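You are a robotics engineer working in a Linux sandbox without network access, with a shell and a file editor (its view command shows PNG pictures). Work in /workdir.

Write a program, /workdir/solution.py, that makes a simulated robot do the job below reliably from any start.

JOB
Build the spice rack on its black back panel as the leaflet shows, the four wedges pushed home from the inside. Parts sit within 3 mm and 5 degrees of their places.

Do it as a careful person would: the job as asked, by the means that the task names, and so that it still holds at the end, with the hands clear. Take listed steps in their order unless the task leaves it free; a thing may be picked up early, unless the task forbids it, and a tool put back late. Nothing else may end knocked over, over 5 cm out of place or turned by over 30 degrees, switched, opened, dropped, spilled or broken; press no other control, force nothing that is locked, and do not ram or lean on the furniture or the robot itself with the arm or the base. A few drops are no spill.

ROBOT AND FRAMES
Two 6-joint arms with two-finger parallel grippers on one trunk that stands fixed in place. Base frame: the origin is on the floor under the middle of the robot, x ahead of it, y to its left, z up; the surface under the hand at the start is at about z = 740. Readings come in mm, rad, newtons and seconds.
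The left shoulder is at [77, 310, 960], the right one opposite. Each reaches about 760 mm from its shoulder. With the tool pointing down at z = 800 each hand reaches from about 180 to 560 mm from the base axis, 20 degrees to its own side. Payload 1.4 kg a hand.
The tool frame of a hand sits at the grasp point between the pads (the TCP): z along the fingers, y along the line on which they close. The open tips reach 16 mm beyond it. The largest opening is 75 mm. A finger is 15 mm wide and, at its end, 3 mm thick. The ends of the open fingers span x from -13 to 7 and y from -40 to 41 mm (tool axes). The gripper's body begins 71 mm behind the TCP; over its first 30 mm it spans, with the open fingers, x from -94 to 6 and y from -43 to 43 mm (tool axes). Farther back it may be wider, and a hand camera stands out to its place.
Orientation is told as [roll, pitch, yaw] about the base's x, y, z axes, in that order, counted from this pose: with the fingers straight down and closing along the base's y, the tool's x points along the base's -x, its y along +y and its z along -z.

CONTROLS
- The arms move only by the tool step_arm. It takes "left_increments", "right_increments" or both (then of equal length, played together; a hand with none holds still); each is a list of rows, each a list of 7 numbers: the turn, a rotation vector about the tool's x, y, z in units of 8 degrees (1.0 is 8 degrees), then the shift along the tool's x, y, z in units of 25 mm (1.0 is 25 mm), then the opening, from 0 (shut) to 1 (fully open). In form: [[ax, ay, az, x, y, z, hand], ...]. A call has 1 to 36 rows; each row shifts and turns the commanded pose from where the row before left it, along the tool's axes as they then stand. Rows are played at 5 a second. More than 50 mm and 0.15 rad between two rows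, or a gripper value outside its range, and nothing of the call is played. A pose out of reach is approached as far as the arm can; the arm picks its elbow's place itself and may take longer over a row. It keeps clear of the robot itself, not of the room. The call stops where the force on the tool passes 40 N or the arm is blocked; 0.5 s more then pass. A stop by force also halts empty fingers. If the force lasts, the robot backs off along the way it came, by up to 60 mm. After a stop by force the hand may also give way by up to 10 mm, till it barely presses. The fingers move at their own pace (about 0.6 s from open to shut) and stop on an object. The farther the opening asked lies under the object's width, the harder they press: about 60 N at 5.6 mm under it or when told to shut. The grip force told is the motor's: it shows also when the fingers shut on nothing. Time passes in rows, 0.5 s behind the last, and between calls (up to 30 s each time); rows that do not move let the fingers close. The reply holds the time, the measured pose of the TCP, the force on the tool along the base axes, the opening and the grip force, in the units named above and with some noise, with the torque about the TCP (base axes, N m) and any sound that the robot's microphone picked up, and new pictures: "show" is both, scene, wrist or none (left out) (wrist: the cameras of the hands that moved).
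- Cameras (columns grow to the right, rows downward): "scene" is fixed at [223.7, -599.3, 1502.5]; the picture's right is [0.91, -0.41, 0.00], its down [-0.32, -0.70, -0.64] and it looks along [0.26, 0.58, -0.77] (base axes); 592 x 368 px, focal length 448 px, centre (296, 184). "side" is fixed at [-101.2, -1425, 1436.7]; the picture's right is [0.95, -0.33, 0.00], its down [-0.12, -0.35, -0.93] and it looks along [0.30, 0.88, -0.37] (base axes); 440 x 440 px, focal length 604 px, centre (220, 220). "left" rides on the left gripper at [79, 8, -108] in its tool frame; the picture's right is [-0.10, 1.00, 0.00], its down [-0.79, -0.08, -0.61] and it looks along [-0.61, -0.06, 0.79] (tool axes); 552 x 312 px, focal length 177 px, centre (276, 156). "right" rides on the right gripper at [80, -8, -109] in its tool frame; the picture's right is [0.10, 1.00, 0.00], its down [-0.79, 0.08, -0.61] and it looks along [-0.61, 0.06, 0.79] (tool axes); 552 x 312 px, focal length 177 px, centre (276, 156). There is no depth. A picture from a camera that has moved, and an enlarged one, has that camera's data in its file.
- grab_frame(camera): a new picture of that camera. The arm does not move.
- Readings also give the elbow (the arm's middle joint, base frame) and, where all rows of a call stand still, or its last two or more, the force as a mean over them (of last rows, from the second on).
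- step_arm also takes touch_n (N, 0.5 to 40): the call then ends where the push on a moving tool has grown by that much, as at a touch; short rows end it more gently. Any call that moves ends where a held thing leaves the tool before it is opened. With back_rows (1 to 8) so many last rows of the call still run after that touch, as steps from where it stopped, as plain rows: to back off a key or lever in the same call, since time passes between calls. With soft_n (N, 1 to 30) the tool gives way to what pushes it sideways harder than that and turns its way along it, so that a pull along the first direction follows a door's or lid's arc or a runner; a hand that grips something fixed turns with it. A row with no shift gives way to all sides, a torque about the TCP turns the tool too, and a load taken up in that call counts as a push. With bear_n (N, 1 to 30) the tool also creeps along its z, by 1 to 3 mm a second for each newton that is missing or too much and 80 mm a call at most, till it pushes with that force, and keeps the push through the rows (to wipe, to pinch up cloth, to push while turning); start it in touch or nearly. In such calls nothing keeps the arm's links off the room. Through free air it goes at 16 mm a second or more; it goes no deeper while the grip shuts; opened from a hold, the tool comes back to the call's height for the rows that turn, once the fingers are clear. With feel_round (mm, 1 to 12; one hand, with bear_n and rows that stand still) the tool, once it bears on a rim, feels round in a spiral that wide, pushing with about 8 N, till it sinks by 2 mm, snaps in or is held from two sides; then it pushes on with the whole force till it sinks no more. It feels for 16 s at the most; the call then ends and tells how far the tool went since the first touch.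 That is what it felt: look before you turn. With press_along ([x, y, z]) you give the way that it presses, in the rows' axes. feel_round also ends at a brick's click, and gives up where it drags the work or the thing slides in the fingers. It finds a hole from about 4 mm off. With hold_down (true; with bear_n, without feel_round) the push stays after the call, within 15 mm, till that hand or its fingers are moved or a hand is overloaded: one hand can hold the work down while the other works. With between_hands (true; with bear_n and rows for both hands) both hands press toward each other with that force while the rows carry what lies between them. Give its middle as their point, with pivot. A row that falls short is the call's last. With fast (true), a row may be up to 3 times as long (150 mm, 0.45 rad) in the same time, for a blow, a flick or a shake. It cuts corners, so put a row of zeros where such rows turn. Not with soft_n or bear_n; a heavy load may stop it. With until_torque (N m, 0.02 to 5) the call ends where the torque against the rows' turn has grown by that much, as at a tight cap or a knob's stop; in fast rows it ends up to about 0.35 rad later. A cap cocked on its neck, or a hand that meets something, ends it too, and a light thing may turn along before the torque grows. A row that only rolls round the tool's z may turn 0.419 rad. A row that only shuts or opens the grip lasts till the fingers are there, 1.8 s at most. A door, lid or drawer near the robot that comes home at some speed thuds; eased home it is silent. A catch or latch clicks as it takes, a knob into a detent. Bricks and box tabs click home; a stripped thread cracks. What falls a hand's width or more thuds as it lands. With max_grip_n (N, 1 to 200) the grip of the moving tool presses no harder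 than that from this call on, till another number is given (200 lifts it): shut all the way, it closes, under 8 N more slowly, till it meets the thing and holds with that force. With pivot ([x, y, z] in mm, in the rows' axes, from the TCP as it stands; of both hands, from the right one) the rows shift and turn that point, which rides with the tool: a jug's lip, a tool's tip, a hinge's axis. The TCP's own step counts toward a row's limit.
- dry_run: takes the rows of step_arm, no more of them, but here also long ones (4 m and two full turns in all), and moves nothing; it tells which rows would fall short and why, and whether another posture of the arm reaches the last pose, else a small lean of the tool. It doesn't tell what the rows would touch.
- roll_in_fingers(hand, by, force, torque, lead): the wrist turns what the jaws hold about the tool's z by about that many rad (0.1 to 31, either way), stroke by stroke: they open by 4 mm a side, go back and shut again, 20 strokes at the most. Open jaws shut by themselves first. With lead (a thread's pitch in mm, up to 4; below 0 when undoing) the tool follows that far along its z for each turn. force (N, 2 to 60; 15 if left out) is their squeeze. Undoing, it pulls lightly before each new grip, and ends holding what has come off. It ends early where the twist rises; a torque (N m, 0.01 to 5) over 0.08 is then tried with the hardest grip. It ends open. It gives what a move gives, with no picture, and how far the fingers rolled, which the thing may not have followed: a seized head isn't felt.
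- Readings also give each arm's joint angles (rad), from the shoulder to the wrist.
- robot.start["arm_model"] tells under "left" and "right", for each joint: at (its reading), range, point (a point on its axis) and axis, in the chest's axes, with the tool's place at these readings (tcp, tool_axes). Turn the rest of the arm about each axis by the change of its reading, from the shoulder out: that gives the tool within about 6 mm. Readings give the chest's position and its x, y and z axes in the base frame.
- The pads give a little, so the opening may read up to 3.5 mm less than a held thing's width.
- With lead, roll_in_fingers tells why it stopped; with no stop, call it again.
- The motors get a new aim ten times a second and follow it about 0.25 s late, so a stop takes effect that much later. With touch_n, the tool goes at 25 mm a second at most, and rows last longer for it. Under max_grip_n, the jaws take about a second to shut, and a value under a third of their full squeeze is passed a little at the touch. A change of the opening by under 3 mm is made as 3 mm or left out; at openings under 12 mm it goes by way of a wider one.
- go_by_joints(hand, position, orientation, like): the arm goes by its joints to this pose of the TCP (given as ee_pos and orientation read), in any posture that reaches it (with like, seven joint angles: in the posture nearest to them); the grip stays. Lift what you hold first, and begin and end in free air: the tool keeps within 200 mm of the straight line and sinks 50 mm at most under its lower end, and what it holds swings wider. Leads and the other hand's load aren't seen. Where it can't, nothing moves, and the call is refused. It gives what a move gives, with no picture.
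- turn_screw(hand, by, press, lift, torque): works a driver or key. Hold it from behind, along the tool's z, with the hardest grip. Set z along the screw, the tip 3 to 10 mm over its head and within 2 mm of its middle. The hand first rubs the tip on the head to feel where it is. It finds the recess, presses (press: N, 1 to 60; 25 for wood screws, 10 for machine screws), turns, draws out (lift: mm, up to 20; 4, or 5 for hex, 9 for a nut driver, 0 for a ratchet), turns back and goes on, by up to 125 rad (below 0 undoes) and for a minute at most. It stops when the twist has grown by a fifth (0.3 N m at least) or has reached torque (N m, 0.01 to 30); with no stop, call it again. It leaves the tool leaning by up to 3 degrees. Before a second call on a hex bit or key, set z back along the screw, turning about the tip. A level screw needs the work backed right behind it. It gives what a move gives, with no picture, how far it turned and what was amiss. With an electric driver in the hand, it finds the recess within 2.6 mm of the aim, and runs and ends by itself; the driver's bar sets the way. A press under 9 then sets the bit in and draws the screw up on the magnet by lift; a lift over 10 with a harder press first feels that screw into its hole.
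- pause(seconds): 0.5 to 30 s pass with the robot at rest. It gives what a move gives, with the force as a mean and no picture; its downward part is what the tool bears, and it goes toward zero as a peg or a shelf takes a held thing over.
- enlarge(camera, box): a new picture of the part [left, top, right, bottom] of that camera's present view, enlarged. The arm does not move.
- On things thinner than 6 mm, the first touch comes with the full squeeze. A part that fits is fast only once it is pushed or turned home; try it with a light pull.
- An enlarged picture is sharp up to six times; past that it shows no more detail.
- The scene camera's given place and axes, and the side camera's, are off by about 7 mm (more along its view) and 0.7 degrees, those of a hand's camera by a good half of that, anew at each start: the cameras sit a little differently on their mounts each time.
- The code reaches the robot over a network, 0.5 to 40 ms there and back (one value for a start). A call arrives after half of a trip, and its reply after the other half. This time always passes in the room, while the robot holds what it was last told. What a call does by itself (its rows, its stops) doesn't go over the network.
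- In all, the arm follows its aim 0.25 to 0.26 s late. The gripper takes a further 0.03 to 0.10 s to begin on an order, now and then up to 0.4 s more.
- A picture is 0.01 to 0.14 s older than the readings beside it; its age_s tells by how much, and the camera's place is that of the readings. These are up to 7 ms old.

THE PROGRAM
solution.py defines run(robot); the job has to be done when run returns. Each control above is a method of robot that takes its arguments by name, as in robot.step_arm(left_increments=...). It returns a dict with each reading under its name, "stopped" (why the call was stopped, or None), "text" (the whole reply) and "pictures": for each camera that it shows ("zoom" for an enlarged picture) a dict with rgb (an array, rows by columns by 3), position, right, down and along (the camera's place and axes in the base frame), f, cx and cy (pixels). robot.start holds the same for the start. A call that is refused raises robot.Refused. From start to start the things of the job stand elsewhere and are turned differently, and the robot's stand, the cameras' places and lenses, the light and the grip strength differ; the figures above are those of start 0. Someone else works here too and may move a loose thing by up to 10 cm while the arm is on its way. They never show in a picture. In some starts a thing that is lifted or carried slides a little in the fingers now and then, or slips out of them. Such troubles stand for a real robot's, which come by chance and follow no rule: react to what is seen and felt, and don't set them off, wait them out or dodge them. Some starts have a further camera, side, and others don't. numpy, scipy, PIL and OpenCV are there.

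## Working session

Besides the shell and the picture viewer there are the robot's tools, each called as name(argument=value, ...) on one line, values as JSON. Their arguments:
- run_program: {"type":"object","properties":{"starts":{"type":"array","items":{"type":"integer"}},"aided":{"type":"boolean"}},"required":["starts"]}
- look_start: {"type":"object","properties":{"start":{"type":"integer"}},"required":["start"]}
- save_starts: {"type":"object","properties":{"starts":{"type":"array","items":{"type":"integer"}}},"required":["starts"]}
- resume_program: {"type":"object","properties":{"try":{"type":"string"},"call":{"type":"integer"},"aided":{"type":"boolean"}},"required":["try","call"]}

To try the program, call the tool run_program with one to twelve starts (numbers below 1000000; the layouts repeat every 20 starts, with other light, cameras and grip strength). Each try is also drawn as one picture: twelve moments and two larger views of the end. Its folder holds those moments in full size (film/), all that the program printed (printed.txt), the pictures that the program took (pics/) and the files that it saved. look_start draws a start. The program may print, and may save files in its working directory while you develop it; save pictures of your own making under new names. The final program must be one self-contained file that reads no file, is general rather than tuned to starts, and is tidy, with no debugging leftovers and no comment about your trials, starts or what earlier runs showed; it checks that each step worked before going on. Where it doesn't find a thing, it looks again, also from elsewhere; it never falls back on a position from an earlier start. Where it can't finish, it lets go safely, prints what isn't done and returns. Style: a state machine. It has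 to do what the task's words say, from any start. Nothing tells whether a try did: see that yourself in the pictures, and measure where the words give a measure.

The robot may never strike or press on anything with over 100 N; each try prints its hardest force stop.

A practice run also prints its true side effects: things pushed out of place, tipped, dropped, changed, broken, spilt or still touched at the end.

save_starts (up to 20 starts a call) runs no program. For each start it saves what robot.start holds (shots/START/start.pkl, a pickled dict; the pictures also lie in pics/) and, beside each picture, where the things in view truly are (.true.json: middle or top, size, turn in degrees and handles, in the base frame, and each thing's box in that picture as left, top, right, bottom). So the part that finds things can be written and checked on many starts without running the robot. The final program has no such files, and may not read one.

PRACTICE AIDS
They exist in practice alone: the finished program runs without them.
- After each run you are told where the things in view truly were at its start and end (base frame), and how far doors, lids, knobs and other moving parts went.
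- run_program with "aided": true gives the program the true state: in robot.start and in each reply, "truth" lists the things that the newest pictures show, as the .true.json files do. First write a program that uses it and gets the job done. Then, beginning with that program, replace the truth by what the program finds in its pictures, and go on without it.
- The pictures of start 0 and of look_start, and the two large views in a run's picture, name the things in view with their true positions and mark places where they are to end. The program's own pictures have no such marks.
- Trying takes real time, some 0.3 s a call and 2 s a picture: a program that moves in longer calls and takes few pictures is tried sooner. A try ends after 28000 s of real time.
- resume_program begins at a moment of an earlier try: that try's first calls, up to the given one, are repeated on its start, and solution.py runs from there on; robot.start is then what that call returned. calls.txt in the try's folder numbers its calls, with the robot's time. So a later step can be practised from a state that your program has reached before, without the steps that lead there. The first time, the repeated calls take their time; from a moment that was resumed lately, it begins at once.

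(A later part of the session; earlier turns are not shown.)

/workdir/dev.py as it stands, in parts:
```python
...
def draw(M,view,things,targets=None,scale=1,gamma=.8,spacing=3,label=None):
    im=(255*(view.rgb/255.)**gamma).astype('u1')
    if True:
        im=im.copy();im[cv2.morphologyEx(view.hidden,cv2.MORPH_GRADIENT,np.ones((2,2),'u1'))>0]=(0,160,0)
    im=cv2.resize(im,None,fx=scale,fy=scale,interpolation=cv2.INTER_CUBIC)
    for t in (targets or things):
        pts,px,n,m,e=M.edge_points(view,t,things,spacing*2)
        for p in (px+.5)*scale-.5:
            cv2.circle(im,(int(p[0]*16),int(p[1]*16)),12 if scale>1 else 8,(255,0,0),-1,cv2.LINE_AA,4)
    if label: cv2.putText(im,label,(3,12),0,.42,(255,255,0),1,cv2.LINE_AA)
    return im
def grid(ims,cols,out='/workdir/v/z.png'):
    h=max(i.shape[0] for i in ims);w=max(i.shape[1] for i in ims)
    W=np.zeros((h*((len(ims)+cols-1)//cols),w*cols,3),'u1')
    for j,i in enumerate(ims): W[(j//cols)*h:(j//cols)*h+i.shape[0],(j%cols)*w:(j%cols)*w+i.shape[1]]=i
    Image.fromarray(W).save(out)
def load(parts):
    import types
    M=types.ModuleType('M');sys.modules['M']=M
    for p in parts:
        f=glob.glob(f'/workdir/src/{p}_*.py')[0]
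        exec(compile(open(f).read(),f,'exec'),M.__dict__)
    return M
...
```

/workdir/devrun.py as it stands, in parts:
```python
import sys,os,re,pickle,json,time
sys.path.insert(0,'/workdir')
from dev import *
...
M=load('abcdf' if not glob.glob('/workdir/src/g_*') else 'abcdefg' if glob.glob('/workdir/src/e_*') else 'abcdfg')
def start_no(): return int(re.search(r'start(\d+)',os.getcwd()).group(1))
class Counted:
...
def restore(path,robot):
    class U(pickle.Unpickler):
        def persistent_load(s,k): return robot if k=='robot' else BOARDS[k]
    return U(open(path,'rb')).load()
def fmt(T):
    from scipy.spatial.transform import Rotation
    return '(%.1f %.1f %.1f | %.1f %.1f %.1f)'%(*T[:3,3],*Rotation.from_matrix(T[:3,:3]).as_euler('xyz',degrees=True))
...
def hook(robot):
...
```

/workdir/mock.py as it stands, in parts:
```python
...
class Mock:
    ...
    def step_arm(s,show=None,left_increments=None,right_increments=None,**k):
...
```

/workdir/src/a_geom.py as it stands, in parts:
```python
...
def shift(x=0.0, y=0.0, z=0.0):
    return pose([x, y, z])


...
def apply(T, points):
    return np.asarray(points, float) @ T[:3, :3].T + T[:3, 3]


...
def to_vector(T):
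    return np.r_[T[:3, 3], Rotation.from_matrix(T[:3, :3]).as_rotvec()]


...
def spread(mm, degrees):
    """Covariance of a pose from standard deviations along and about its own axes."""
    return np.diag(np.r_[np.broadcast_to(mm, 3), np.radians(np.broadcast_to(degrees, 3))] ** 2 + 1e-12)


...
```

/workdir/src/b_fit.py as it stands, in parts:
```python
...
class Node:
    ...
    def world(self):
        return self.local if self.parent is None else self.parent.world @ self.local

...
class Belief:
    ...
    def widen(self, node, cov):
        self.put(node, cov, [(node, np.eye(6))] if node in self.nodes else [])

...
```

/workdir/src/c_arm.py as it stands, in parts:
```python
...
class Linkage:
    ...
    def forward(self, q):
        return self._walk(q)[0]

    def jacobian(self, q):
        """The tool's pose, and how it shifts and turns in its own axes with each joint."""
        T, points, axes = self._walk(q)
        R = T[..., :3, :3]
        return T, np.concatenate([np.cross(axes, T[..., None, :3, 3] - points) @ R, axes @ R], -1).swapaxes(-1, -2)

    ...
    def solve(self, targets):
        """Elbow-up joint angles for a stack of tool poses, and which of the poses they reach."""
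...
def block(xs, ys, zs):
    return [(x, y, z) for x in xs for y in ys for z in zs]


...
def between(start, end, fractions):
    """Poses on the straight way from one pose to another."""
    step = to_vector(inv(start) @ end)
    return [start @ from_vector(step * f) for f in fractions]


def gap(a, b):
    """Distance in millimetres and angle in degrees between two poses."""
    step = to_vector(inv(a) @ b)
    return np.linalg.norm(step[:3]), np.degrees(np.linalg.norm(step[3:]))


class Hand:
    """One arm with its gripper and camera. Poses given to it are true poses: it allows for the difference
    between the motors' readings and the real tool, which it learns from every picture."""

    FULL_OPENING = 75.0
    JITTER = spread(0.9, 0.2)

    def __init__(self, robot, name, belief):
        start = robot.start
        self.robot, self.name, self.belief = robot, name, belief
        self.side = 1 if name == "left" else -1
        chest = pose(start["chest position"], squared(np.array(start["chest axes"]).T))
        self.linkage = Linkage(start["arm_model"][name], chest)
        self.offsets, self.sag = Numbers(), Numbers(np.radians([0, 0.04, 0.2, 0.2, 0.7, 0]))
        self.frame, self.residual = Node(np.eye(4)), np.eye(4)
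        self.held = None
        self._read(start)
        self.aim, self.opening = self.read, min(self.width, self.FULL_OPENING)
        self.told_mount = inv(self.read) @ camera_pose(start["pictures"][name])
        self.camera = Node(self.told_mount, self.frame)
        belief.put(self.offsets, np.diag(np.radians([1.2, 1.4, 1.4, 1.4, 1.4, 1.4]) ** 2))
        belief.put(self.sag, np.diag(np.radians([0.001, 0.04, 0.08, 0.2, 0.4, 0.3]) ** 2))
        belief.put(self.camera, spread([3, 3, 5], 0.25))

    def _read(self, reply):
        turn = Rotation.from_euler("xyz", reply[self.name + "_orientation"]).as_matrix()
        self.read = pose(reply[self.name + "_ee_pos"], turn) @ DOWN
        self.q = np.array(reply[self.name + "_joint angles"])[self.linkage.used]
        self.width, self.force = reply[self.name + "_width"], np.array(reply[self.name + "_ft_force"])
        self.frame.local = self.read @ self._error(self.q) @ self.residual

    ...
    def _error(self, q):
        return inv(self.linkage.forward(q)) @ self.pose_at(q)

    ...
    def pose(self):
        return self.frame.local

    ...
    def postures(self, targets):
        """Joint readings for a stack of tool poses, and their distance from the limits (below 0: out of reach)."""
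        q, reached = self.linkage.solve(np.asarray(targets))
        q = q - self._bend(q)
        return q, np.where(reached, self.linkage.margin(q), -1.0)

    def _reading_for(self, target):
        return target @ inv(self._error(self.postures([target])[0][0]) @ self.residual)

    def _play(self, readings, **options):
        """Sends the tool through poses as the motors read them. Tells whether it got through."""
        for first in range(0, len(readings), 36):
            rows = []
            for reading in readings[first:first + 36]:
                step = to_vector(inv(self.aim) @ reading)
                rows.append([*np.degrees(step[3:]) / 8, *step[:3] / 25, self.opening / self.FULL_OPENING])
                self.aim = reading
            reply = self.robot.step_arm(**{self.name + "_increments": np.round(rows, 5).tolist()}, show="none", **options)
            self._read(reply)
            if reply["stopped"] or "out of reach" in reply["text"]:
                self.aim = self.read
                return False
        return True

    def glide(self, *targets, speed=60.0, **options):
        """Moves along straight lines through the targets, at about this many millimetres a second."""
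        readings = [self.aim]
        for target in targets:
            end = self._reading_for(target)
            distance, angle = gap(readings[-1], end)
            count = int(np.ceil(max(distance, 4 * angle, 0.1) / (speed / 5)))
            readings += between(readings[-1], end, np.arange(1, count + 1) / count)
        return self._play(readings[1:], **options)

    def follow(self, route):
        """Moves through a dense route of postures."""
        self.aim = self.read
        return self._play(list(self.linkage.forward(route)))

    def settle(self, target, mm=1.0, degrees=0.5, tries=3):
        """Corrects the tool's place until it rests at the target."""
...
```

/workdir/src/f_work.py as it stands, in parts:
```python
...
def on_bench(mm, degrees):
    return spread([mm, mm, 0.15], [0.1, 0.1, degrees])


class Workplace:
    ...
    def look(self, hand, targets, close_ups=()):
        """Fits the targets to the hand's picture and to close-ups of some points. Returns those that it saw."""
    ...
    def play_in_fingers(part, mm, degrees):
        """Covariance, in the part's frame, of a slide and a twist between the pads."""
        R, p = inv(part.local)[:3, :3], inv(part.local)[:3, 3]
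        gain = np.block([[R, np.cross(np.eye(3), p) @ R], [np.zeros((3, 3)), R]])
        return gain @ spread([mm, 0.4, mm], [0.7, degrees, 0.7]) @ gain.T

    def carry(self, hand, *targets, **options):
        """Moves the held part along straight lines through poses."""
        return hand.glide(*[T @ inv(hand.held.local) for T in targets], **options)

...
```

resume_program(try="runs/013_start0", call=45, aided=true)

```text
start 0: the program ran to its end; ended at 87 s after 44 calls; force stops 0; side effects: none; picture: runs/014_start0/film.png
truly, at the start (base frame, mm): spice rack back middle [499.0, -40.0, 746.0], turned -95.0 degrees; birch side panel middle [500.0, 210.0, 795.0], turned 0.0 degrees; white shelf strip middle [500.0, -215.0, 776.0], turned 0.0 degrees; oak guard rail middle [328.0, 114.0, 744.0], turned 103.0 degrees; walnut wedge middle [645.0, 256.0, 751.0], turned 160.0 degrees; walnut wedge middle [620.0, 310.0, 751.0], turned -15.0 degrees; birch side panel middle [500.0, 155.0, 795.0], turned 0.0 degrees; white shelf strip middle [500.0, -270.0, 776.0], turned 0.0 degrees; oak guard rail middle [309.0, -202.0, 744.0], turned -82.0 degrees; walnut wedge middle [488.0, -335.0, 751.0], turned -18.0 degrees; walnut wedge middle [647.0, -79.0, 751.0], turned 67.0 degrees; black divider middle [500.0, 265.0, 776.0], turned 0.0 degrees; green rocker switch middle [360.0, 510.0, 760.0], turned -90.0 degrees; white rocker switch middle [440.0, 510.0, 760.0], turned -90.0 degrees; clear fuse cover middle [335.0, 630.0, 752.0], turned -90.0 degrees; yellow rocker switch middle [520.0, 510.0, 760.0], turned -90.0 degrees
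truly, at the end (base frame, mm): spice rack back middle [499.0, -40.0, 746.0], turned -95.0 degrees; birch side panel middle [500.0, 210.0, 795.0], turned 0.0 degrees; white shelf strip middle [500.0, -215.0, 776.0], turned 0.0 degrees; oak guard rail middle [328.0, 114.0, 744.0], turned 103.0 degrees; walnut wedge middle [645.0, 256.0, 751.0], turned 160.0 degrees; walnut wedge middle [620.0, 310.0, 751.0], turned -15.0 degrees; birch side panel middle [510.0, 57.0, 801.0], turned -5.0 degrees; white shelf strip middle [500.0, -270.0, 776.0], turned 0.0 degrees; oak guard rail middle [309.0, -202.0, 744.0], turned -82.0 degrees; walnut wedge middle [488.0, -335.0, 751.0], turned -18.0 degrees; walnut wedge middle [647.0, -79.0, 751.0], turned 67.0 degrees; black divider middle [500.0, 265.0, 776.0], turned 0.0 degrees; blue plug middle [297.0, -521.0, 747.0], turned 0.0 degrees; blue plug middle [342.0, -521.0, 747.0], turned 0.0 degrees; leaflet middle [784.0, -20.0, 873.0], turned -93.0 degrees; green plug middle [382.0, -521.0, 747.0], turned 0.0 degrees
1.220806203545803 (-3.4 0.0 5.2 | 180.0 16.0 180.0)
  look1 c50  side 0.54/238 | moved side 0.7/0.4
  look2 c54  side 0.57/247 | moved 
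11.6 (-2.6 0.0 5.5 | 180.0 16.1 180.0)
  look3 c63  side 0.95/279 back 0.86/229 | moved side 0.8/0.7 f 0.9/0.4
(-2.2 0.2 6.1 | -179.7 16.5 -179.5) rel (-0.3 0.5 28.4 | -0.2 0.5 -0.7)
(0, -2.5, 5, -4) (-2.0 -0.4 2.6 | -3.3 0.3 0.3) [ 8.7 -5.4 -2. ] 11.6
(0.2 -2.2 4.3 | -3.9 -0.1 0.0)
  look4 c70  side 0.81/277 back 0.75/238 | moved f 0.8/0.2
(-0.1 -1.6 4.6 | -3.7 0.1 0.2)
(0, -2.5, 5, -4) (0.2 -1.5 4.6 | -3.9 0.2 0.2) [-0.1 -0.8 -2.1] 11.6
(-0.1 -2.6 4.8 | -4.1 -0.2 0.0)
[state 72 over slot]
(0, -2.5, -1, -4) (0.9 -3.2 1.2 | -4.3 -0.5 -0.0) [ 3.8 -1.6  0.6] 11.6
(0, -2.5, -4, -4) (0.7 -3.3 -0.8 | -4.3 -0.5 -0.0) [ 0.2 -0.5  0.9] 11.6
(0, -1, -4, -4) (1.3 -2.4 -0.7 | -4.4 -0.5 0.1) [ 0.9 -1.3  0.8] 11.6
(0, 0.5, -4, -4) (1.1 -2.1 -0.5 | -4.7 -0.6 0.0) [ 7.  -4.7  2.8] 11.6
(0, 2, -4, -4) (1.1 -1.9 -1.0 | -5.0 -0.5 0.0) [ 6.5 -3.6  3.5] 11.6
(0, 3.5, -4, -4) (1.5 -1.4 -0.7 | -5.2 -0.3 0.1) [ 5.3 -4.7  1.7] 11.6
(0, 1, -7, -2) (0.6 -2.7 -1.8 | -3.4 -0.1 -0.4) [-8.1  4.4  1.8] 11.6
(0, 0, -11, 0) (0.3 -3.3 -2.9 | -1.4 -0.2 -0.5) [-5.5  3.7  8.3] 11.6
(0, 0, -14, 0) (0.6 -3.1 -3.8 | -0.9 -0.3 -0.5) [-6.7  4.2 11.4] 11.6
  look5 c84  side 0.82/284 back 0.72/231 | moved side 0.1/1.0 f 2.5/0.2 back 2.3/0.0
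(1.5 -2.1 -0.7 | -1.2 0.5 -0.2)
  look6 c89  side 0.76/370 back 0.77/262 | moved side 0.9/1.3 f 0.7/0.1
(1.9 -2.0 -0.3 | 0.1 0.3 -0.1)
```

```bash
cd /workdir && head -3 runs/014_start0/calls.txt; tail -1 runs/014_start0/calls.txt; cat > solution.py <<'E'
import sys;sys.path.insert(0,'/workdir')
from devrun import *
globals().update(M.__dict__)
def run(robot):
    robot=Counted(robot,72);hook(robot);s=start_no();QUIET[0]=True
    W=restore('/workdir/runs/014_start0/state_72.pkl',robot)
    back=[t for t in W.things if t.board is BACK][0]
    h=W.hands[0];side=h.held
    G=lambda:back.world@shift(-100,0,43.5)@rot('z',90)
    cu=[lambda:apply(G(),block((-70,75),(-15,15),(-37.5,))),lambda:apply(side.world,block((-95,20),(-10,10),(-20,30)))]
    foot=shift(z=-49);log=[]
    def at(x,y,z,lean=0,pitch=0,yaw=0): return G()@foot@shift(x,y,z+11.5)@rot('x',lean)@rot('y',pitch)@rot('z',yaw)@inv(foot)
    def rel(): return fmt(shift(z=-11.5)@inv(G()@foot)@side.world@foot)
    def go(*a,**k):
        W.carry(h,at(*a),speed=30,**k);log.append((h.aim,h.read,h.q,h.force,robot.last['left_ft_torque']))
    def see():
        W.belief.widen(back,on_bench(2,1));W.belief.widen(side,W.play_in_fingers(side,1,1));W.look(h,[side,back],cu)
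    go(0,-20,5)
    rng=np.random.default_rng(0)
    for i in range(24): go(*rng.normal(0,3,2)+[0,-20],-rng.uniform(6,18),*rng.normal(0,1.5,3))
    pickle.dump((log,h.linkage),open('log.pkl','wb'))
    for off,lean in(((0,-1.5),0),((1,-2),-2)):
        go(0,0,12);see();go(*off,3,lean);h.settle(at(*off,3,lean)@inv(side.local),.6,.3);print('from',rel())
        t=robot.last['time_s']
        r=robot.step_arm(left_increments=[[0]*7]*3,bear_n=12,feel_round=4,press_along=list(h.pose[:3,:3].T@[0,0,-1]),show='none')
        h._read(r);h.aim=h.read;print(r['stopped'],r['time_s']-t,r['text'][r['text'].index('chest axes'):][70:],rel());see();print(rel(),fmt(back.world))
E
```

```text
1 0.1 s grab_frame
2 0.1 s enlarge
3 1.5 s step_arm
89 87.1 s enlarge
```

resume_program(try="runs/014_start0", call=72, aided=true)

```text
start 0: the program ran to its end; ended at 149 s after 49 calls; force stops 0; side effects: spice side is still touched; picture: runs/015_start0/film.png
truly, at the start (base frame, mm): spice rack back middle [499.0, -40.0, 746.0], turned -95.0 degrees; birch side panel middle [500.0, 210.0, 795.0], turned 0.0 degrees; white shelf strip middle [500.0, -215.0, 776.0], turned 0.0 degrees; oak guard rail middle [328.0, 114.0, 744.0], turned 103.0 degrees; walnut wedge middle [645.0, 256.0, 751.0], turned 160.0 degrees; walnut wedge middle [620.0, 310.0, 751.0], turned -15.0 degrees; birch side panel middle [500.0, 155.0, 795.0], turned 0.0 degrees; white shelf strip middle [500.0, -270.0, 776.0], turned 0.0 degrees; oak guard rail middle [309.0, -202.0, 744.0], turned -82.0 degrees; walnut wedge middle [488.0, -335.0, 751.0], turned -18.0 degrees; walnut wedge middle [647.0, -79.0, 751.0], turned 67.0 degrees; black divider middle [500.0, 265.0, 776.0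], turned 0.0 degrees; green rocker switch middle [360.0, 510.0, 760.0], turned -90.0 degrees; white rocker switch middle [440.0, 510.0, 760.0], turned -90.0 degrees; clear fuse cover middle [335.0, 630.0, 752.0], turned -90.0 degrees; yellow rocker switch middle [520.0, 510.0, 760.0], turned -90.0 degrees
truly, at the end (base frame, mm): spice rack back middle [499.0, -40.0, 746.0], turned -95.0 degrees; birch side panel middle [500.0, 210.0, 795.0], turned 0.0 degrees; white shelf strip middle [500.0, -215.0, 776.0], turned 0.0 degrees; oak guard rail middle [328.0, 114.0, 744.0], turned 103.0 degrees; walnut wedge middle [645.0, 256.0, 751.0], turned 160.0 degrees; birch side panel middle [510.0, 57.0, 801.0], turned -5.0 degrees; white shelf strip middle [500.0, -270.0, 776.0], turned 0.0 degrees; oak guard rail middle [309.0, -202.0, 744.0], turned -82.0 degrees; walnut wedge middle [488.0, -335.0, 751.0], turned -18.0 degrees; walnut wedge middle [647.0, -79.0, 751.0], turned 67.0 degrees; black divider middle [500.0, 265.0, 776.0], turned 0.0 degrees; leaflet middle [784.0, -20.0, 873.0], turned -93.0 degrees; blue plug middle [297.0, -521.0, 747.0], turned 0.0 degrees; blue plug middle [342.0, -521.0, 747.0], turned 0.0 degrees; green plug middle [382.0, -521.0, 747.0], turned 0.0 degrees; green plug middle [427.0, -521.0, 747.0], turned 0.0 degrees
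from (1.0 -0.9 2.5 | 0.1 -0.1 0.1)
None 17.60000000000001  (0.2 -1.5 -4.0 | -0.2 -0.9 0.3)
(1.9 0.3 -2.5 | -0.6 0.1 0.4) (492.8 -45.6 746.0 | -0.2 0.2 -95.1)
from (1.0 -2.2 0.9 | -2.0 0.1 -0.0)
None 17.5  (3.2 -5.3 -4.3 | -3.0 -3.1 -0.6)
(3.5 -4.9 -2.9 | -2.7 -0.7 -0.6) (492.5 -45.9 745.9 | -0.2 -0.0 -95.2)
```

```bash
cd /workdir && cat > t3.py <<'E'
from devrun import *
globals().update(M.__dict__)
log,L=pickle.load(open('runs/015_start0/log.pkl','rb'))
X=[];Y=[]
for aim,read,q,F,Tq in log:
    qc=L.solve(aim[None])[0][0];qm=L.solve(read[None])[0][0];T,J=L.jacobian(qm);R=T[:3,:3]
    tau=J.T@np.r_[R.T@F,R.T@np.array(Tq)*1000]/1000
    X.append(qm-qc);Y.append(tau)
X=np.array(X);Y=np.array(Y)
for j in range(6):
    c=np.polyfit(X[:,j],Y[:,j],1);print(j,c,'res',np.std(Y[:,j]-np.polyval(c,X[:,j])).round(3),'lag deg',np.degrees(X[:,j]).mean().round(2),np.degrees(X[:,j]).std().round(2),'tau',Y[:,j].mean().round(2),Y[:,j].std().round(2))
for e,x,y in list(zip(log,X,Y))[:10]: print((e[1]-e[0])[:3,3],e[3],np.degrees(x),y)
E
python3 t3.py; ls runs/015_start0/pics | tail -8; python3 -c "
from dev import *
F=sorted(glob.glob('runs/015_start0/pics/*.png'))[-3:]
grid([np.array(Image.open(f).convert('RGB')) for f in F],2)"
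```

```text
0 [88.19  0.08] res 0.47 lag deg 0.02 0.14 tau 0.12 0.52
1 [236.94   0.77] res 2.534 lag deg -1.05 0.28 tau -3.55 2.78
2 [195.53  -2.59] res 2.022 lag deg 0.2 0.5 tau -1.9 2.66
3 [-6.32 -0.12] res 1.583 lag deg -0.32 0.94 tau -0.08 1.59
4 [11.76  0.07] res 0.13 lag deg -0.53 0.55 tau -0.04 0.17
5 [9.39 0.03] res 0.111 lag deg -0.11 0.71 tau 0.01 0.16
[-0.15 -2.11  3.07] [-8.1  5.1 -0.5] [ 0.   -0.57  0.43 -0.43 -0.72 -0.35] [-0.05  1.57  2.88  2.32 -0.01 -0.21]
[-0.4  -0.46  4.81] [ 7.9 -4.3  4.4] [-0.11 -0.7   0.24  0.12 -0.73 -0.74] [-0.12 -3.14 -3.52 -1.93 -0.03  0.04]
[-2.51 -1.51  9.46] [ 2.9 -2.7 10.8] [ 0.22 -0.97 -0.4   1.47 -0.15  0.19] [ 0.39 -6.05 -4.31 -1.43  0.06  0.11]
[ 6.19 -1.65 11.45] [ 5.3 -0.2 12. ] [-0.16 -0.93 -0.72  0.06  0.07 -0.2 ] [-1.32 -6.3  -4.48 -1.25  0.34 -0.01]
[ 0.66 -2.2   4.91] [-7.8  4.6  1.9] [-0.02 -0.8   0.46 -0.52 -0.76 -0.79] [ 0.06  0.26  2.01  1.99 -0.01 -0.16]
[-1.18  0.49 13.15] [-5.7  2.9 14.6] [ 0.15 -1.42 -0.38  1.68  0.29 -0.39] [ 0.14 -6.47 -2.34  0.85  0.21 -0.07]
[ 2.88 -0.89  6.13] [-2.   0.9  1.2] [-0.22 -0.83  0.26 -0.53 -0.56 -0.54] [ 0.15 -0.38  0.2   0.38 -0.01 -0.04]
[ 2.62 -1.5  12.8 ] [ 2.2 -1.  15.3] [-0.01 -1.43 -0.12  0.27 -0.33 -1.46] [ 0.   -7.67 -4.72 -0.83  0.02 -0.13]
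[-1.88 -2.18  7.49] [-10.5   4.1   6.2] [ 0.27 -1.37  0.96 -0.16 -0.22 -0.43] [ 1.   -1.72  1.17  2.27 -0.11 -0.21]
[-2.   -3.37 10.8 ] [ 2.7 -2.8 13.2] [ 0.11 -1.23 -0.13  1.05 -0.75  1.12] [ 0.38 -6.8  -4.45 -0.99 -0.19  0.27]
134_zoom.json
134_zoom.png
141_left.json
141_left.png
142_zoom.json
142_zoom.png
143_zoom.json
143_zoom.png
```

View /workdir/v/z.png

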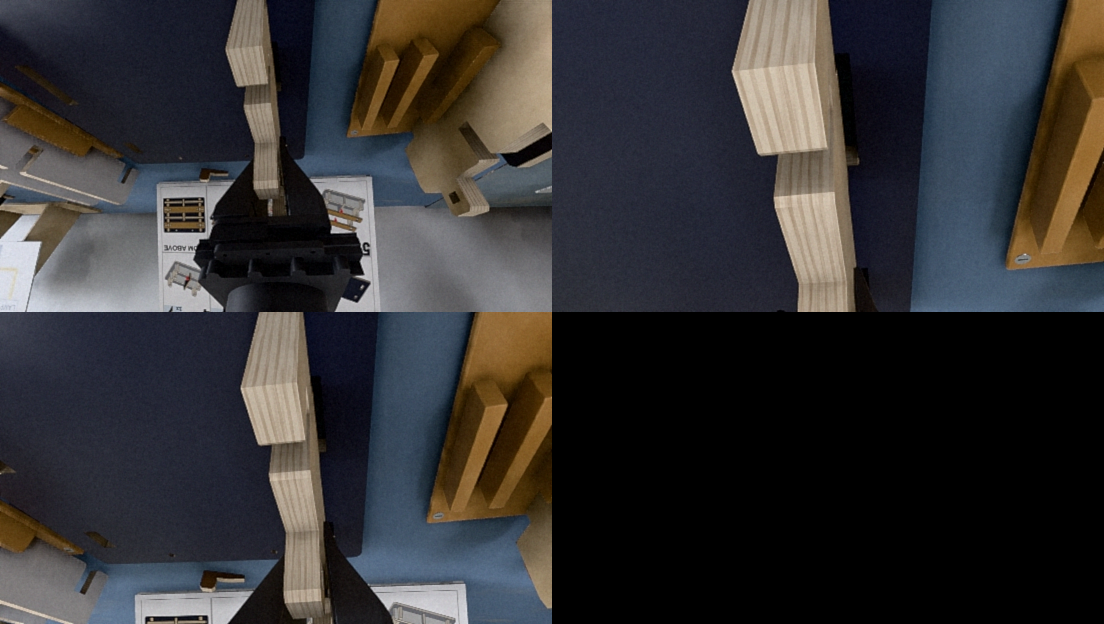

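```bash
cd /workdir && cat > t3.py <<'E'
from devrun import *
globals().update(M.__dict__)
log,L=pickle.load(open('runs/015_start0/log.pkl','rb'))
W=restore('runs/014_start0/state_72.pkl',None);h=W.hands[0];F=h.held.local@shift(z=-49)
T0=log[0][1]@F
for aim,read,q,Fo,Tq in log:
    a=to_vector(inv(T0)@aim@F)*[1,1,1,57,57,57];r=to_vector(inv(T0)@read@F)*[1,1,1,57,57,57]
    print(a.round(1),r.round(1),Fo,Tq)
E
python3 t3.py
```

```text
[-0.5  2.9 -3.1  0.8  0.2  0.5] [-0. -0. -0.  0.  0. -0.] [-8.1  5.1 -0.5] [-0.03, 0.0, -0.05]
[ -0.4   2.5 -14.6   1.   -0.5   1.1] [-0.6  1.4 -9.7  0.4 -0.6  0.3] [ 7.9 -4.3  4.4] [0.12, 0.38, -0.08]
[  2.8   6.  -20.8  -1.1  -0.7   0.6] [  0.6   4.  -11.2  -1.2  -0.6   0.5] [ 2.9 -2.7 10.8] [0.12, -0.19, 0.05]
[ -8.1   1.9 -22.9  -0.3  -0.6   0.1] [  0.    0.7 -11.5  -0.8  -2.1   0.1] [ 5.3 -0.2 12. ] [0.07, 0.37, 0.0]
[  0.3   6.1 -14.3   2.9  -0.7   1. ] [ 1.9  3.2 -9.4  2.1 -1.1  0.1] [-7.8  4.6  1.9] [-0.08, -0.12, -0.03]
[  1.6   3.4 -26.2  -0.6  -0.5   0.9] [  0.9   4.  -13.   -0.2  -0.7   0.4] [-5.7  2.9 14.6] [0.1, -0.28, 0.07]
[ -3.8   2.1 -15.6   1.6   0.6   1. ] [ 0.1  0.8 -9.6  0.8 -0.2  0.6] [-2.   0.9  1.2] [-0.03, -0.11, -0.02]
[ -3.2   2.4 -25.1   3.1  -1.5   2.8] [  1.    0.8 -12.4   2.7  -2.5   1.3] [ 2.2 -1.  15.3] [0.0, 0.36, -0.15]
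[  3.    5.5 -18.9   0.3   2.4   3.4] [  2.1   2.7 -11.4  -0.    2.    2.7] [-10.5   4.1   6.2] [0.03, -0.36, -0.06]
[  4.2   7.2 -23.7  -1.    0.2   1.5] [  3.    2.5 -12.8  -2.1   0.2   2.3] [ 2.7 -2.8 13.2] [0.16, 0.33, 0.16]
[ -4.9   3.9 -19.4   1.9  -1.4  -0.5] [  4.9  -2.4 -11.6   0.4  -3.4  -0.2] [ 6.9 -2.9  8. ] [0.03, 0.37, 0.05]
[ -1.9  -0.7 -15.2  -0.    0.7   0.1] [ 5.6 -1.6 -9.6  0.2 -1.5  0.1] [-7.6  4.9  2.2] [0.08, -0.24, 0.05]
[  3.6   7.2 -18.7  -2.5   0.2   1.5] [  4.5   0.9 -11.9  -3.5  -0.5   0.9] [ 6.3 -3.6  6.9] [0.12, 0.4, -0.05]
[  2.4   1.1 -20.1   1.4   3.   -1.5] [  2.4   0.1 -11.    1.    2.6  -1.1] [-9.3  5.5  6.4] [-0.05, -0.33, 0.07]
[ -3.1   5.6 -23.    3.7   0.7  -0.4] [  3.3  -0.2 -12.9   2.1  -0.5  -1.1] [ 5.9 -3.2 10.6] [-0.04, 0.38, -0.07]
[ -2.   -0.5 -22.6   1.7   1.1   2.4] [  3.8  -2.1 -12.6   1.4  -0.1   1.6] [ 6.  -4.5  9. ] [0.01, 0.31, -0.17]
[ -3.3   7.9 -14.1   3.2  -0.3  -0.6] [ 4.3 -0.7 -9.9  1.1 -2.  -0. ] [ 6.9 -4.7  1.7] [-0.05, 0.11, 0.11]
[ -0.5   6.1 -24.8   0.   -1.8  -1.5] [  5.6  -1.4 -13.4  -2.   -3.1  -0.7] [-1.2 -0.8 10.6] [0.05, 0.39, 0.17]
[  0.6   6.  -17.4  -0.9   1.4  -1.4] [ 6.   0.4 -9.6 -2.4  0.1 -1.5] [-8.4  2.3  4.6] [-0.08, -0.27, 0.01]
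[ -3.3   4.7 -21.4   1.4  -0.6   0.7] [  4.2  -1.8 -12.7  -0.4  -2.1  -0.2] [ 6.5 -3.   9.5] [0.01, 0.36, -0.11]
[ -1.3   3.5 -25.4  -0.4   2.3   1.6] [  2.6   0.1 -14.2  -1.    1.3   0.5] [-8.6  3.5 10.4] [0.02, -0.42, -0.03]
[  1.4   6.6 -25.6   2.    0.4  -1.6] [  3.1  -1.3 -14.1  -0.1  -0.1  -0.4] [ 3.2 -2.1 13.8] [-0.04, 0.41, 0.22]
[ -1.    0.5 -15.6   0.9   0.6  -0.3] [  1.9  -2.4 -11.4  -0.    0.1  -0.5] [-3.3  1.8 -0.5] [-0.05, 0.01, -0.05]
[ -3.7  -0.4 -17.5   1.2   2.2   0.5] [  1.3  -2.9 -11.6   0.5   0.8   0.1] [-5.2  4.2  2. ] [-0.03, -0.11, -0.05]
[  2.    7.4 -21.   -2.8   1.9   1. ] [  1.7   1.2 -13.2  -4.    1.8   0.5] [ 3.  -3.7  9.7] [0.03, -0.09, 0.05]
```

```bash
cd /workdir
python3 - <<'E'
s=open('src/c_arm.py').read()
s=s.replace('''    JITTER = spread(0.9, 0.2)
''','''    JITTER = spread(0.9, 0.2)
    STIFFNESS = np.array([300.0, 300.0, 300.0, 12.0, 12.0, 10.0])
''')
old=s[s.index('    def _reading_for'):s.index('    def _play')]
s=s.replace(old,'''    def _reading_for(self, target, push=None):
        """What to ask of the motors so that the tool is at the target while it pushes with (force, point)."""
        q = self.postures([target])[0][0]
        reading = target @ inv(self._error(q) @ self.residual)
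        if push is None:
            return reading
        force, point = push[0] @ target[:3, :3], apply(inv(target), push[1])
        torques = np.r_[force, np.cross(point, force)] @ self.linkage.jacobian(q)[1] / 1000
        give = torques * (1 / self.STIFFNESS + self.sag.value.clip(0))
        return reading @ inv(self.linkage.forward(q)) @ self.linkage.forward(q + give)

''')
old=s[s.index('    def glide'):s.index('    def follow')]
s=s.replace(old,'''    def glide(self, *targets, speed=60.0, pushes=None):
        """Moves along straight lines through the targets, at about this many millimetres a second."""
        readings = [self.aim]
        for target, push in zip(targets, pushes or itertools.repeat(None)):
            end = self._reading_for(target, push)
            distance, angle = gap(readings[-1], end)
            count = int(np.ceil(max(distance, 4 * angle, 0.1) / (speed / 5)))
            readings += between(readings[-1], end, np.arange(1, count + 1) / count)
        return self._play(readings[1:])

''')
s=s.replace("def _play(self, readings, **options):","def _play(self, readings):").replace('show="none", **options)','show="none")')
open('src/c_arm.py','w').write(s)
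E
cat > solution.py <<'E'
import sys;sys.path.insert(0,'/workdir')
from devrun import *
globals().update(M.__dict__)
def run(robot):
    robot=Counted(robot,72);hook(robot);s=start_no()
    W=restore('/workdir/runs/014_start0/state_72.pkl',robot)
    back=[t for t in W.things if t.board is BACK][0]
    h=W.hands[0];side=h.held
    G=lambda:back.world@shift(-100,0,43.5)@rot('z',90)
    cu=[lambda:apply(G(),block((-70,75),(-15,15),(-37.5,))),lambda:apply(side.world,block((-95,20),(-10,10),(-20,30)))]
    sg=-1;c=shift(-60,6*sg,-49);err=np.zeros(2)
    def at(x,y,z,lean=0,pitch=0,yaw=0): return G()@c@shift(x+err[0],sg*y+err[1],z+11.5)@rot('x',-sg*lean)@rot('y',-pitch)@rot('z',-sg*yaw)@inv(c)
    def rel(): return fmt(shift(z=-11.5)@inv(G()@c)@side.world@c)
    def go(*a,F=(0,0,0),p=True):
        T=at(*a);W.carry(h,T,speed=30,pushes=[(G()[:3,:3]@(np.array(F)*[1,sg,1]),apply(T,[-40 if a[4]>2 else 0,6*sg,-49]))])
        if p: print(a,F,rel(),h.force[2])
    def see():
        W.belief.widen(side,W.play_in_fingers(side,.5,.7));W.look(h,[side,back],cu)
    for e in ((0,0),(1.2,1.2),(-1.2,-1.2)):
        err[:]=0
        go(0,0,22,0,0,p=False);W.belief.widen(back,on_bench(2,1));see();err[:]=e;print(fmt(back.world))
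        a=(2.5,-2.5,4,8,3,.5)
        go(*a,p=False);h.settle(at(*a)@inv(side.local),.8,.4);print('from',rel())
        go(2.5,-2.5,-1.4,8,3,.5,F=(0,0,-2))
        go(0,0,-2.5,8,3,.5,F=(-1.5,3,-2))
        go(0,0,-5,4.5,1,0,F=(-.5,3,-4))
        go(0,0,-7,2,0,0,F=(0,1.5,-6))
        go(0,0,-11.5,0,0,0,F=(0,0,-10))
        go(0,0,-11.5,0,0,0);print(robot.last['text'][robot.last['text'].index('chest axes'):][70:])
E
sed -i 's/    if True:/    if True:/' dev.py; python3 mock.py 0 2>&1 | tail -3
```

```text
    go(0,0,-11.5,0,0,0);print(robot.last['text'][robot.last['text'].index('chest axes'):][70:])
                                                 ~~~~~~~~~~~~~~~~~~~~~~~~^^^^^^^^^^^^^^
ValueError: substring not found
```

resume_program(try="runs/014_start0", call=72, aided=true)

```text
start 0: the program ran to its end; ended at 114 s after 39 calls; force stops 0; side effects: spice side is still touched; picture: runs/016_start0/film.png
truly, at the start (base frame, mm): spice rack back middle [499.0, -40.0, 746.0], turned -95.0 degrees; birch side panel middle [500.0, 210.0, 795.0], turned 0.0 degrees; white shelf strip middle [500.0, -215.0, 776.0], turned 0.0 degrees; oak guard rail middle [328.0, 114.0, 744.0], turned 103.0 degrees; walnut wedge middle [645.0, 256.0, 751.0], turned 160.0 degrees; walnut wedge middle [620.0, 310.0, 751.0], turned -15.0 degrees; birch side panel middle [500.0, 155.0, 795.0], turned 0.0 degrees; white shelf strip middle [500.0, -270.0, 776.0], turned 0.0 degrees; oak guard rail middle [309.0, -202.0, 744.0], turned -82.0 degrees; walnut wedge middle [488.0, -335.0, 751.0], turned -18.0 degrees; walnut wedge middle [647.0, -79.0, 751.0], turned 67.0 degrees; black divider middle [500.0, 265.0, 776.0], turned 0.0 degrees; green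 rocker switch middle [360.0, 510.0, 760.0], turned -90.0 degrees; white rocker switch middle [440.0, 510.0, 760.0], turned -90.0 degrees; clear fuse cover middle [335.0, 630.0, 752.0], turned -90.0 degrees; yellow rocker switch middle [520.0, 510.0, 760.0], turned -90.0 degrees
truly, at the end (base frame, mm): spice rack back middle [494.0, -50.0, 746.0], turned -92.0 degrees; birch side panel middle [500.0, 210.0, 795.0], turned 0.0 degrees; white shelf strip middle [500.0, -215.0, 776.0], turned 0.0 degrees; oak guard rail middle [328.0, 114.0, 744.0], turned 103.0 degrees; walnut wedge middle [645.0, 256.0, 751.0], turned 160.0 degrees; walnut wedge middle [620.0, 310.0, 751.0], turned -15.0 degrees; birch side panel middle [498.0, 51.0, 791.0], turned -2.0 degrees; white shelf strip middle [500.0, -270.0, 776.0], turned 0.0 degrees; oak guard rail middle [309.0, -202.0, 744.0], turned -82.0 degrees; walnut wedge middle [488.0, -335.0, 751.0], turned -18.0 degrees; walnut wedge middle [647.0, -79.0, 751.0], turned 67.0 degrees; black divider middle [500.0, 265.0, 776.0], turned 0.0 degrees; blue plug middle [297.0, -521.0, 747.0], turned 0.0 degrees; blue plug middle [342.0, -521.0, 747.0], turned 0.0 degrees; leaflet middle [784.0, -20.0, 873.0], turned -93.0 degrees; green plug middle [382.0, -521.0, 747.0], turned 0.0 degrees
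  look1 c76  side 0.81/285 back 0.78/253 | moved back 1.7/0.1
(494.3 -44.3 746.0 | -0.1 0.0 -95.1)
from (0.6 3.4 2.6 | 8.1 -2.8 0.0)
(2.5, -2.5, -1.4, 8, 3, 0.5) (0, 0, -2) (1.1 4.2 0.8 | 8.4 -2.6 0.3) 6.6
(0, 0, -2.5, 8, 3, 0.5) (-1.5, 3, -2) (-4.5 -6.8 -3.3 | 6.6 -2.2 0.7) 1.0
(0, 0, -5, 4.5, 1, 0) (-0.5, 3, -4) (-4.9 -6.5 -7.8 | 3.2 -0.3 0.7) 3.0
(0, 0, -7, 2, 0, 0) (0, 1.5, -6) (-4.7 -3.2 -8.9 | 2.0 0.6 0.9) 7.3
(0, 0, -11.5, 0, 0, 0) (0, 0, -10) (-5.5 -1.2 -11.1 | 0.3 1.0 0.9) 19.9
(0, 0, -11.5, 0, 0, 0) (0, 0, 0) (-4.0 -1.7 -8.6 | -0.1 0.6 0.9) 5.0

  look2 c90  side 0.93/287 back 0.86/227 | moved side 3.1/0.5 f 1.7/0.1 back 1.4/1.5
(493.6 -45.6 746.1 | -0.1 0.2 -93.6)
from (3.3 3.3 4.0 | 8.0 -2.9 0.3)
(2.5, -2.5, -1.4, 8, 3, 0.5) (0, 0, -2) (0.3 3.4 -2.9 | 8.2 -2.5 0.2) 0.2
(0, 0, -2.5, 8, 3, 0.5) (-1.5, 3, -2) (-5.7 -6.7 -5.3 | 6.6 -1.5 0.5) 0.1
(0, 0, -5, 4.5, 1, 0) (-0.5, 3, -4) (-6.3 -7.3 -9.7 | 2.8 0.5 0.6) 0.5
(0, 0, -7, 2, 0, 0) (0, 1.5, -6) (-5.2 -3.8 -12.0 | 1.2 1.3 0.7) 2.1
(0, 0, -11.5, 0, 0, 0) (0, 0, -10) (-5.5 -1.8 -15.2 | -0.4 1.1 0.8) 13.9
(0, 0, -11.5, 0, 0, 0) (0, 0, 0) (-3.4 -1.7 -11.5 | -0.4 1.0 0.6) -1.1

  look3 c101  side 0.97/282 back 0.86/199 | moved back 3.0/0.5
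(492.1 -48.1 746.1 | -0.1 0.1 -93.2)
from (1.1 0.9 3.6 | 7.9 -2.9 0.2)
(2.5, -2.5, -1.4, 8, 3, 0.5) (0, 0, -2) (0.3 0.8 -3.0 | 8.1 -2.7 0.2) 1.7
(0, 0, -2.5, 8, 3, 0.5) (-1.5, 3, -2) (-6.3 -6.7 -6.7 | 6.9 -2.0 0.4) 0.6
(0, 0, -5, 4.5, 1, 0) (-0.5, 3, -4) (-7.1 -8.1 -10.1 | 3.5 0.0 0.7) 0.7
(0, 0, -7, 2, 0, 0) (0, 1.5, -6) (-5.8 -5.2 -12.4 | 1.7 0.8 1.0) 1.9
(0, 0, -11.5, 0, 0, 0) (0, 0, -10) (-5.9 -2.9 -14.9 | 0.2 0.8 0.9) 16.2
(0, 0, -11.5, 0, 0, 0) (0, 0, 0) (-3.5 -3.4 -10.9 | -0.2 0.6 0.8) 0.9
```

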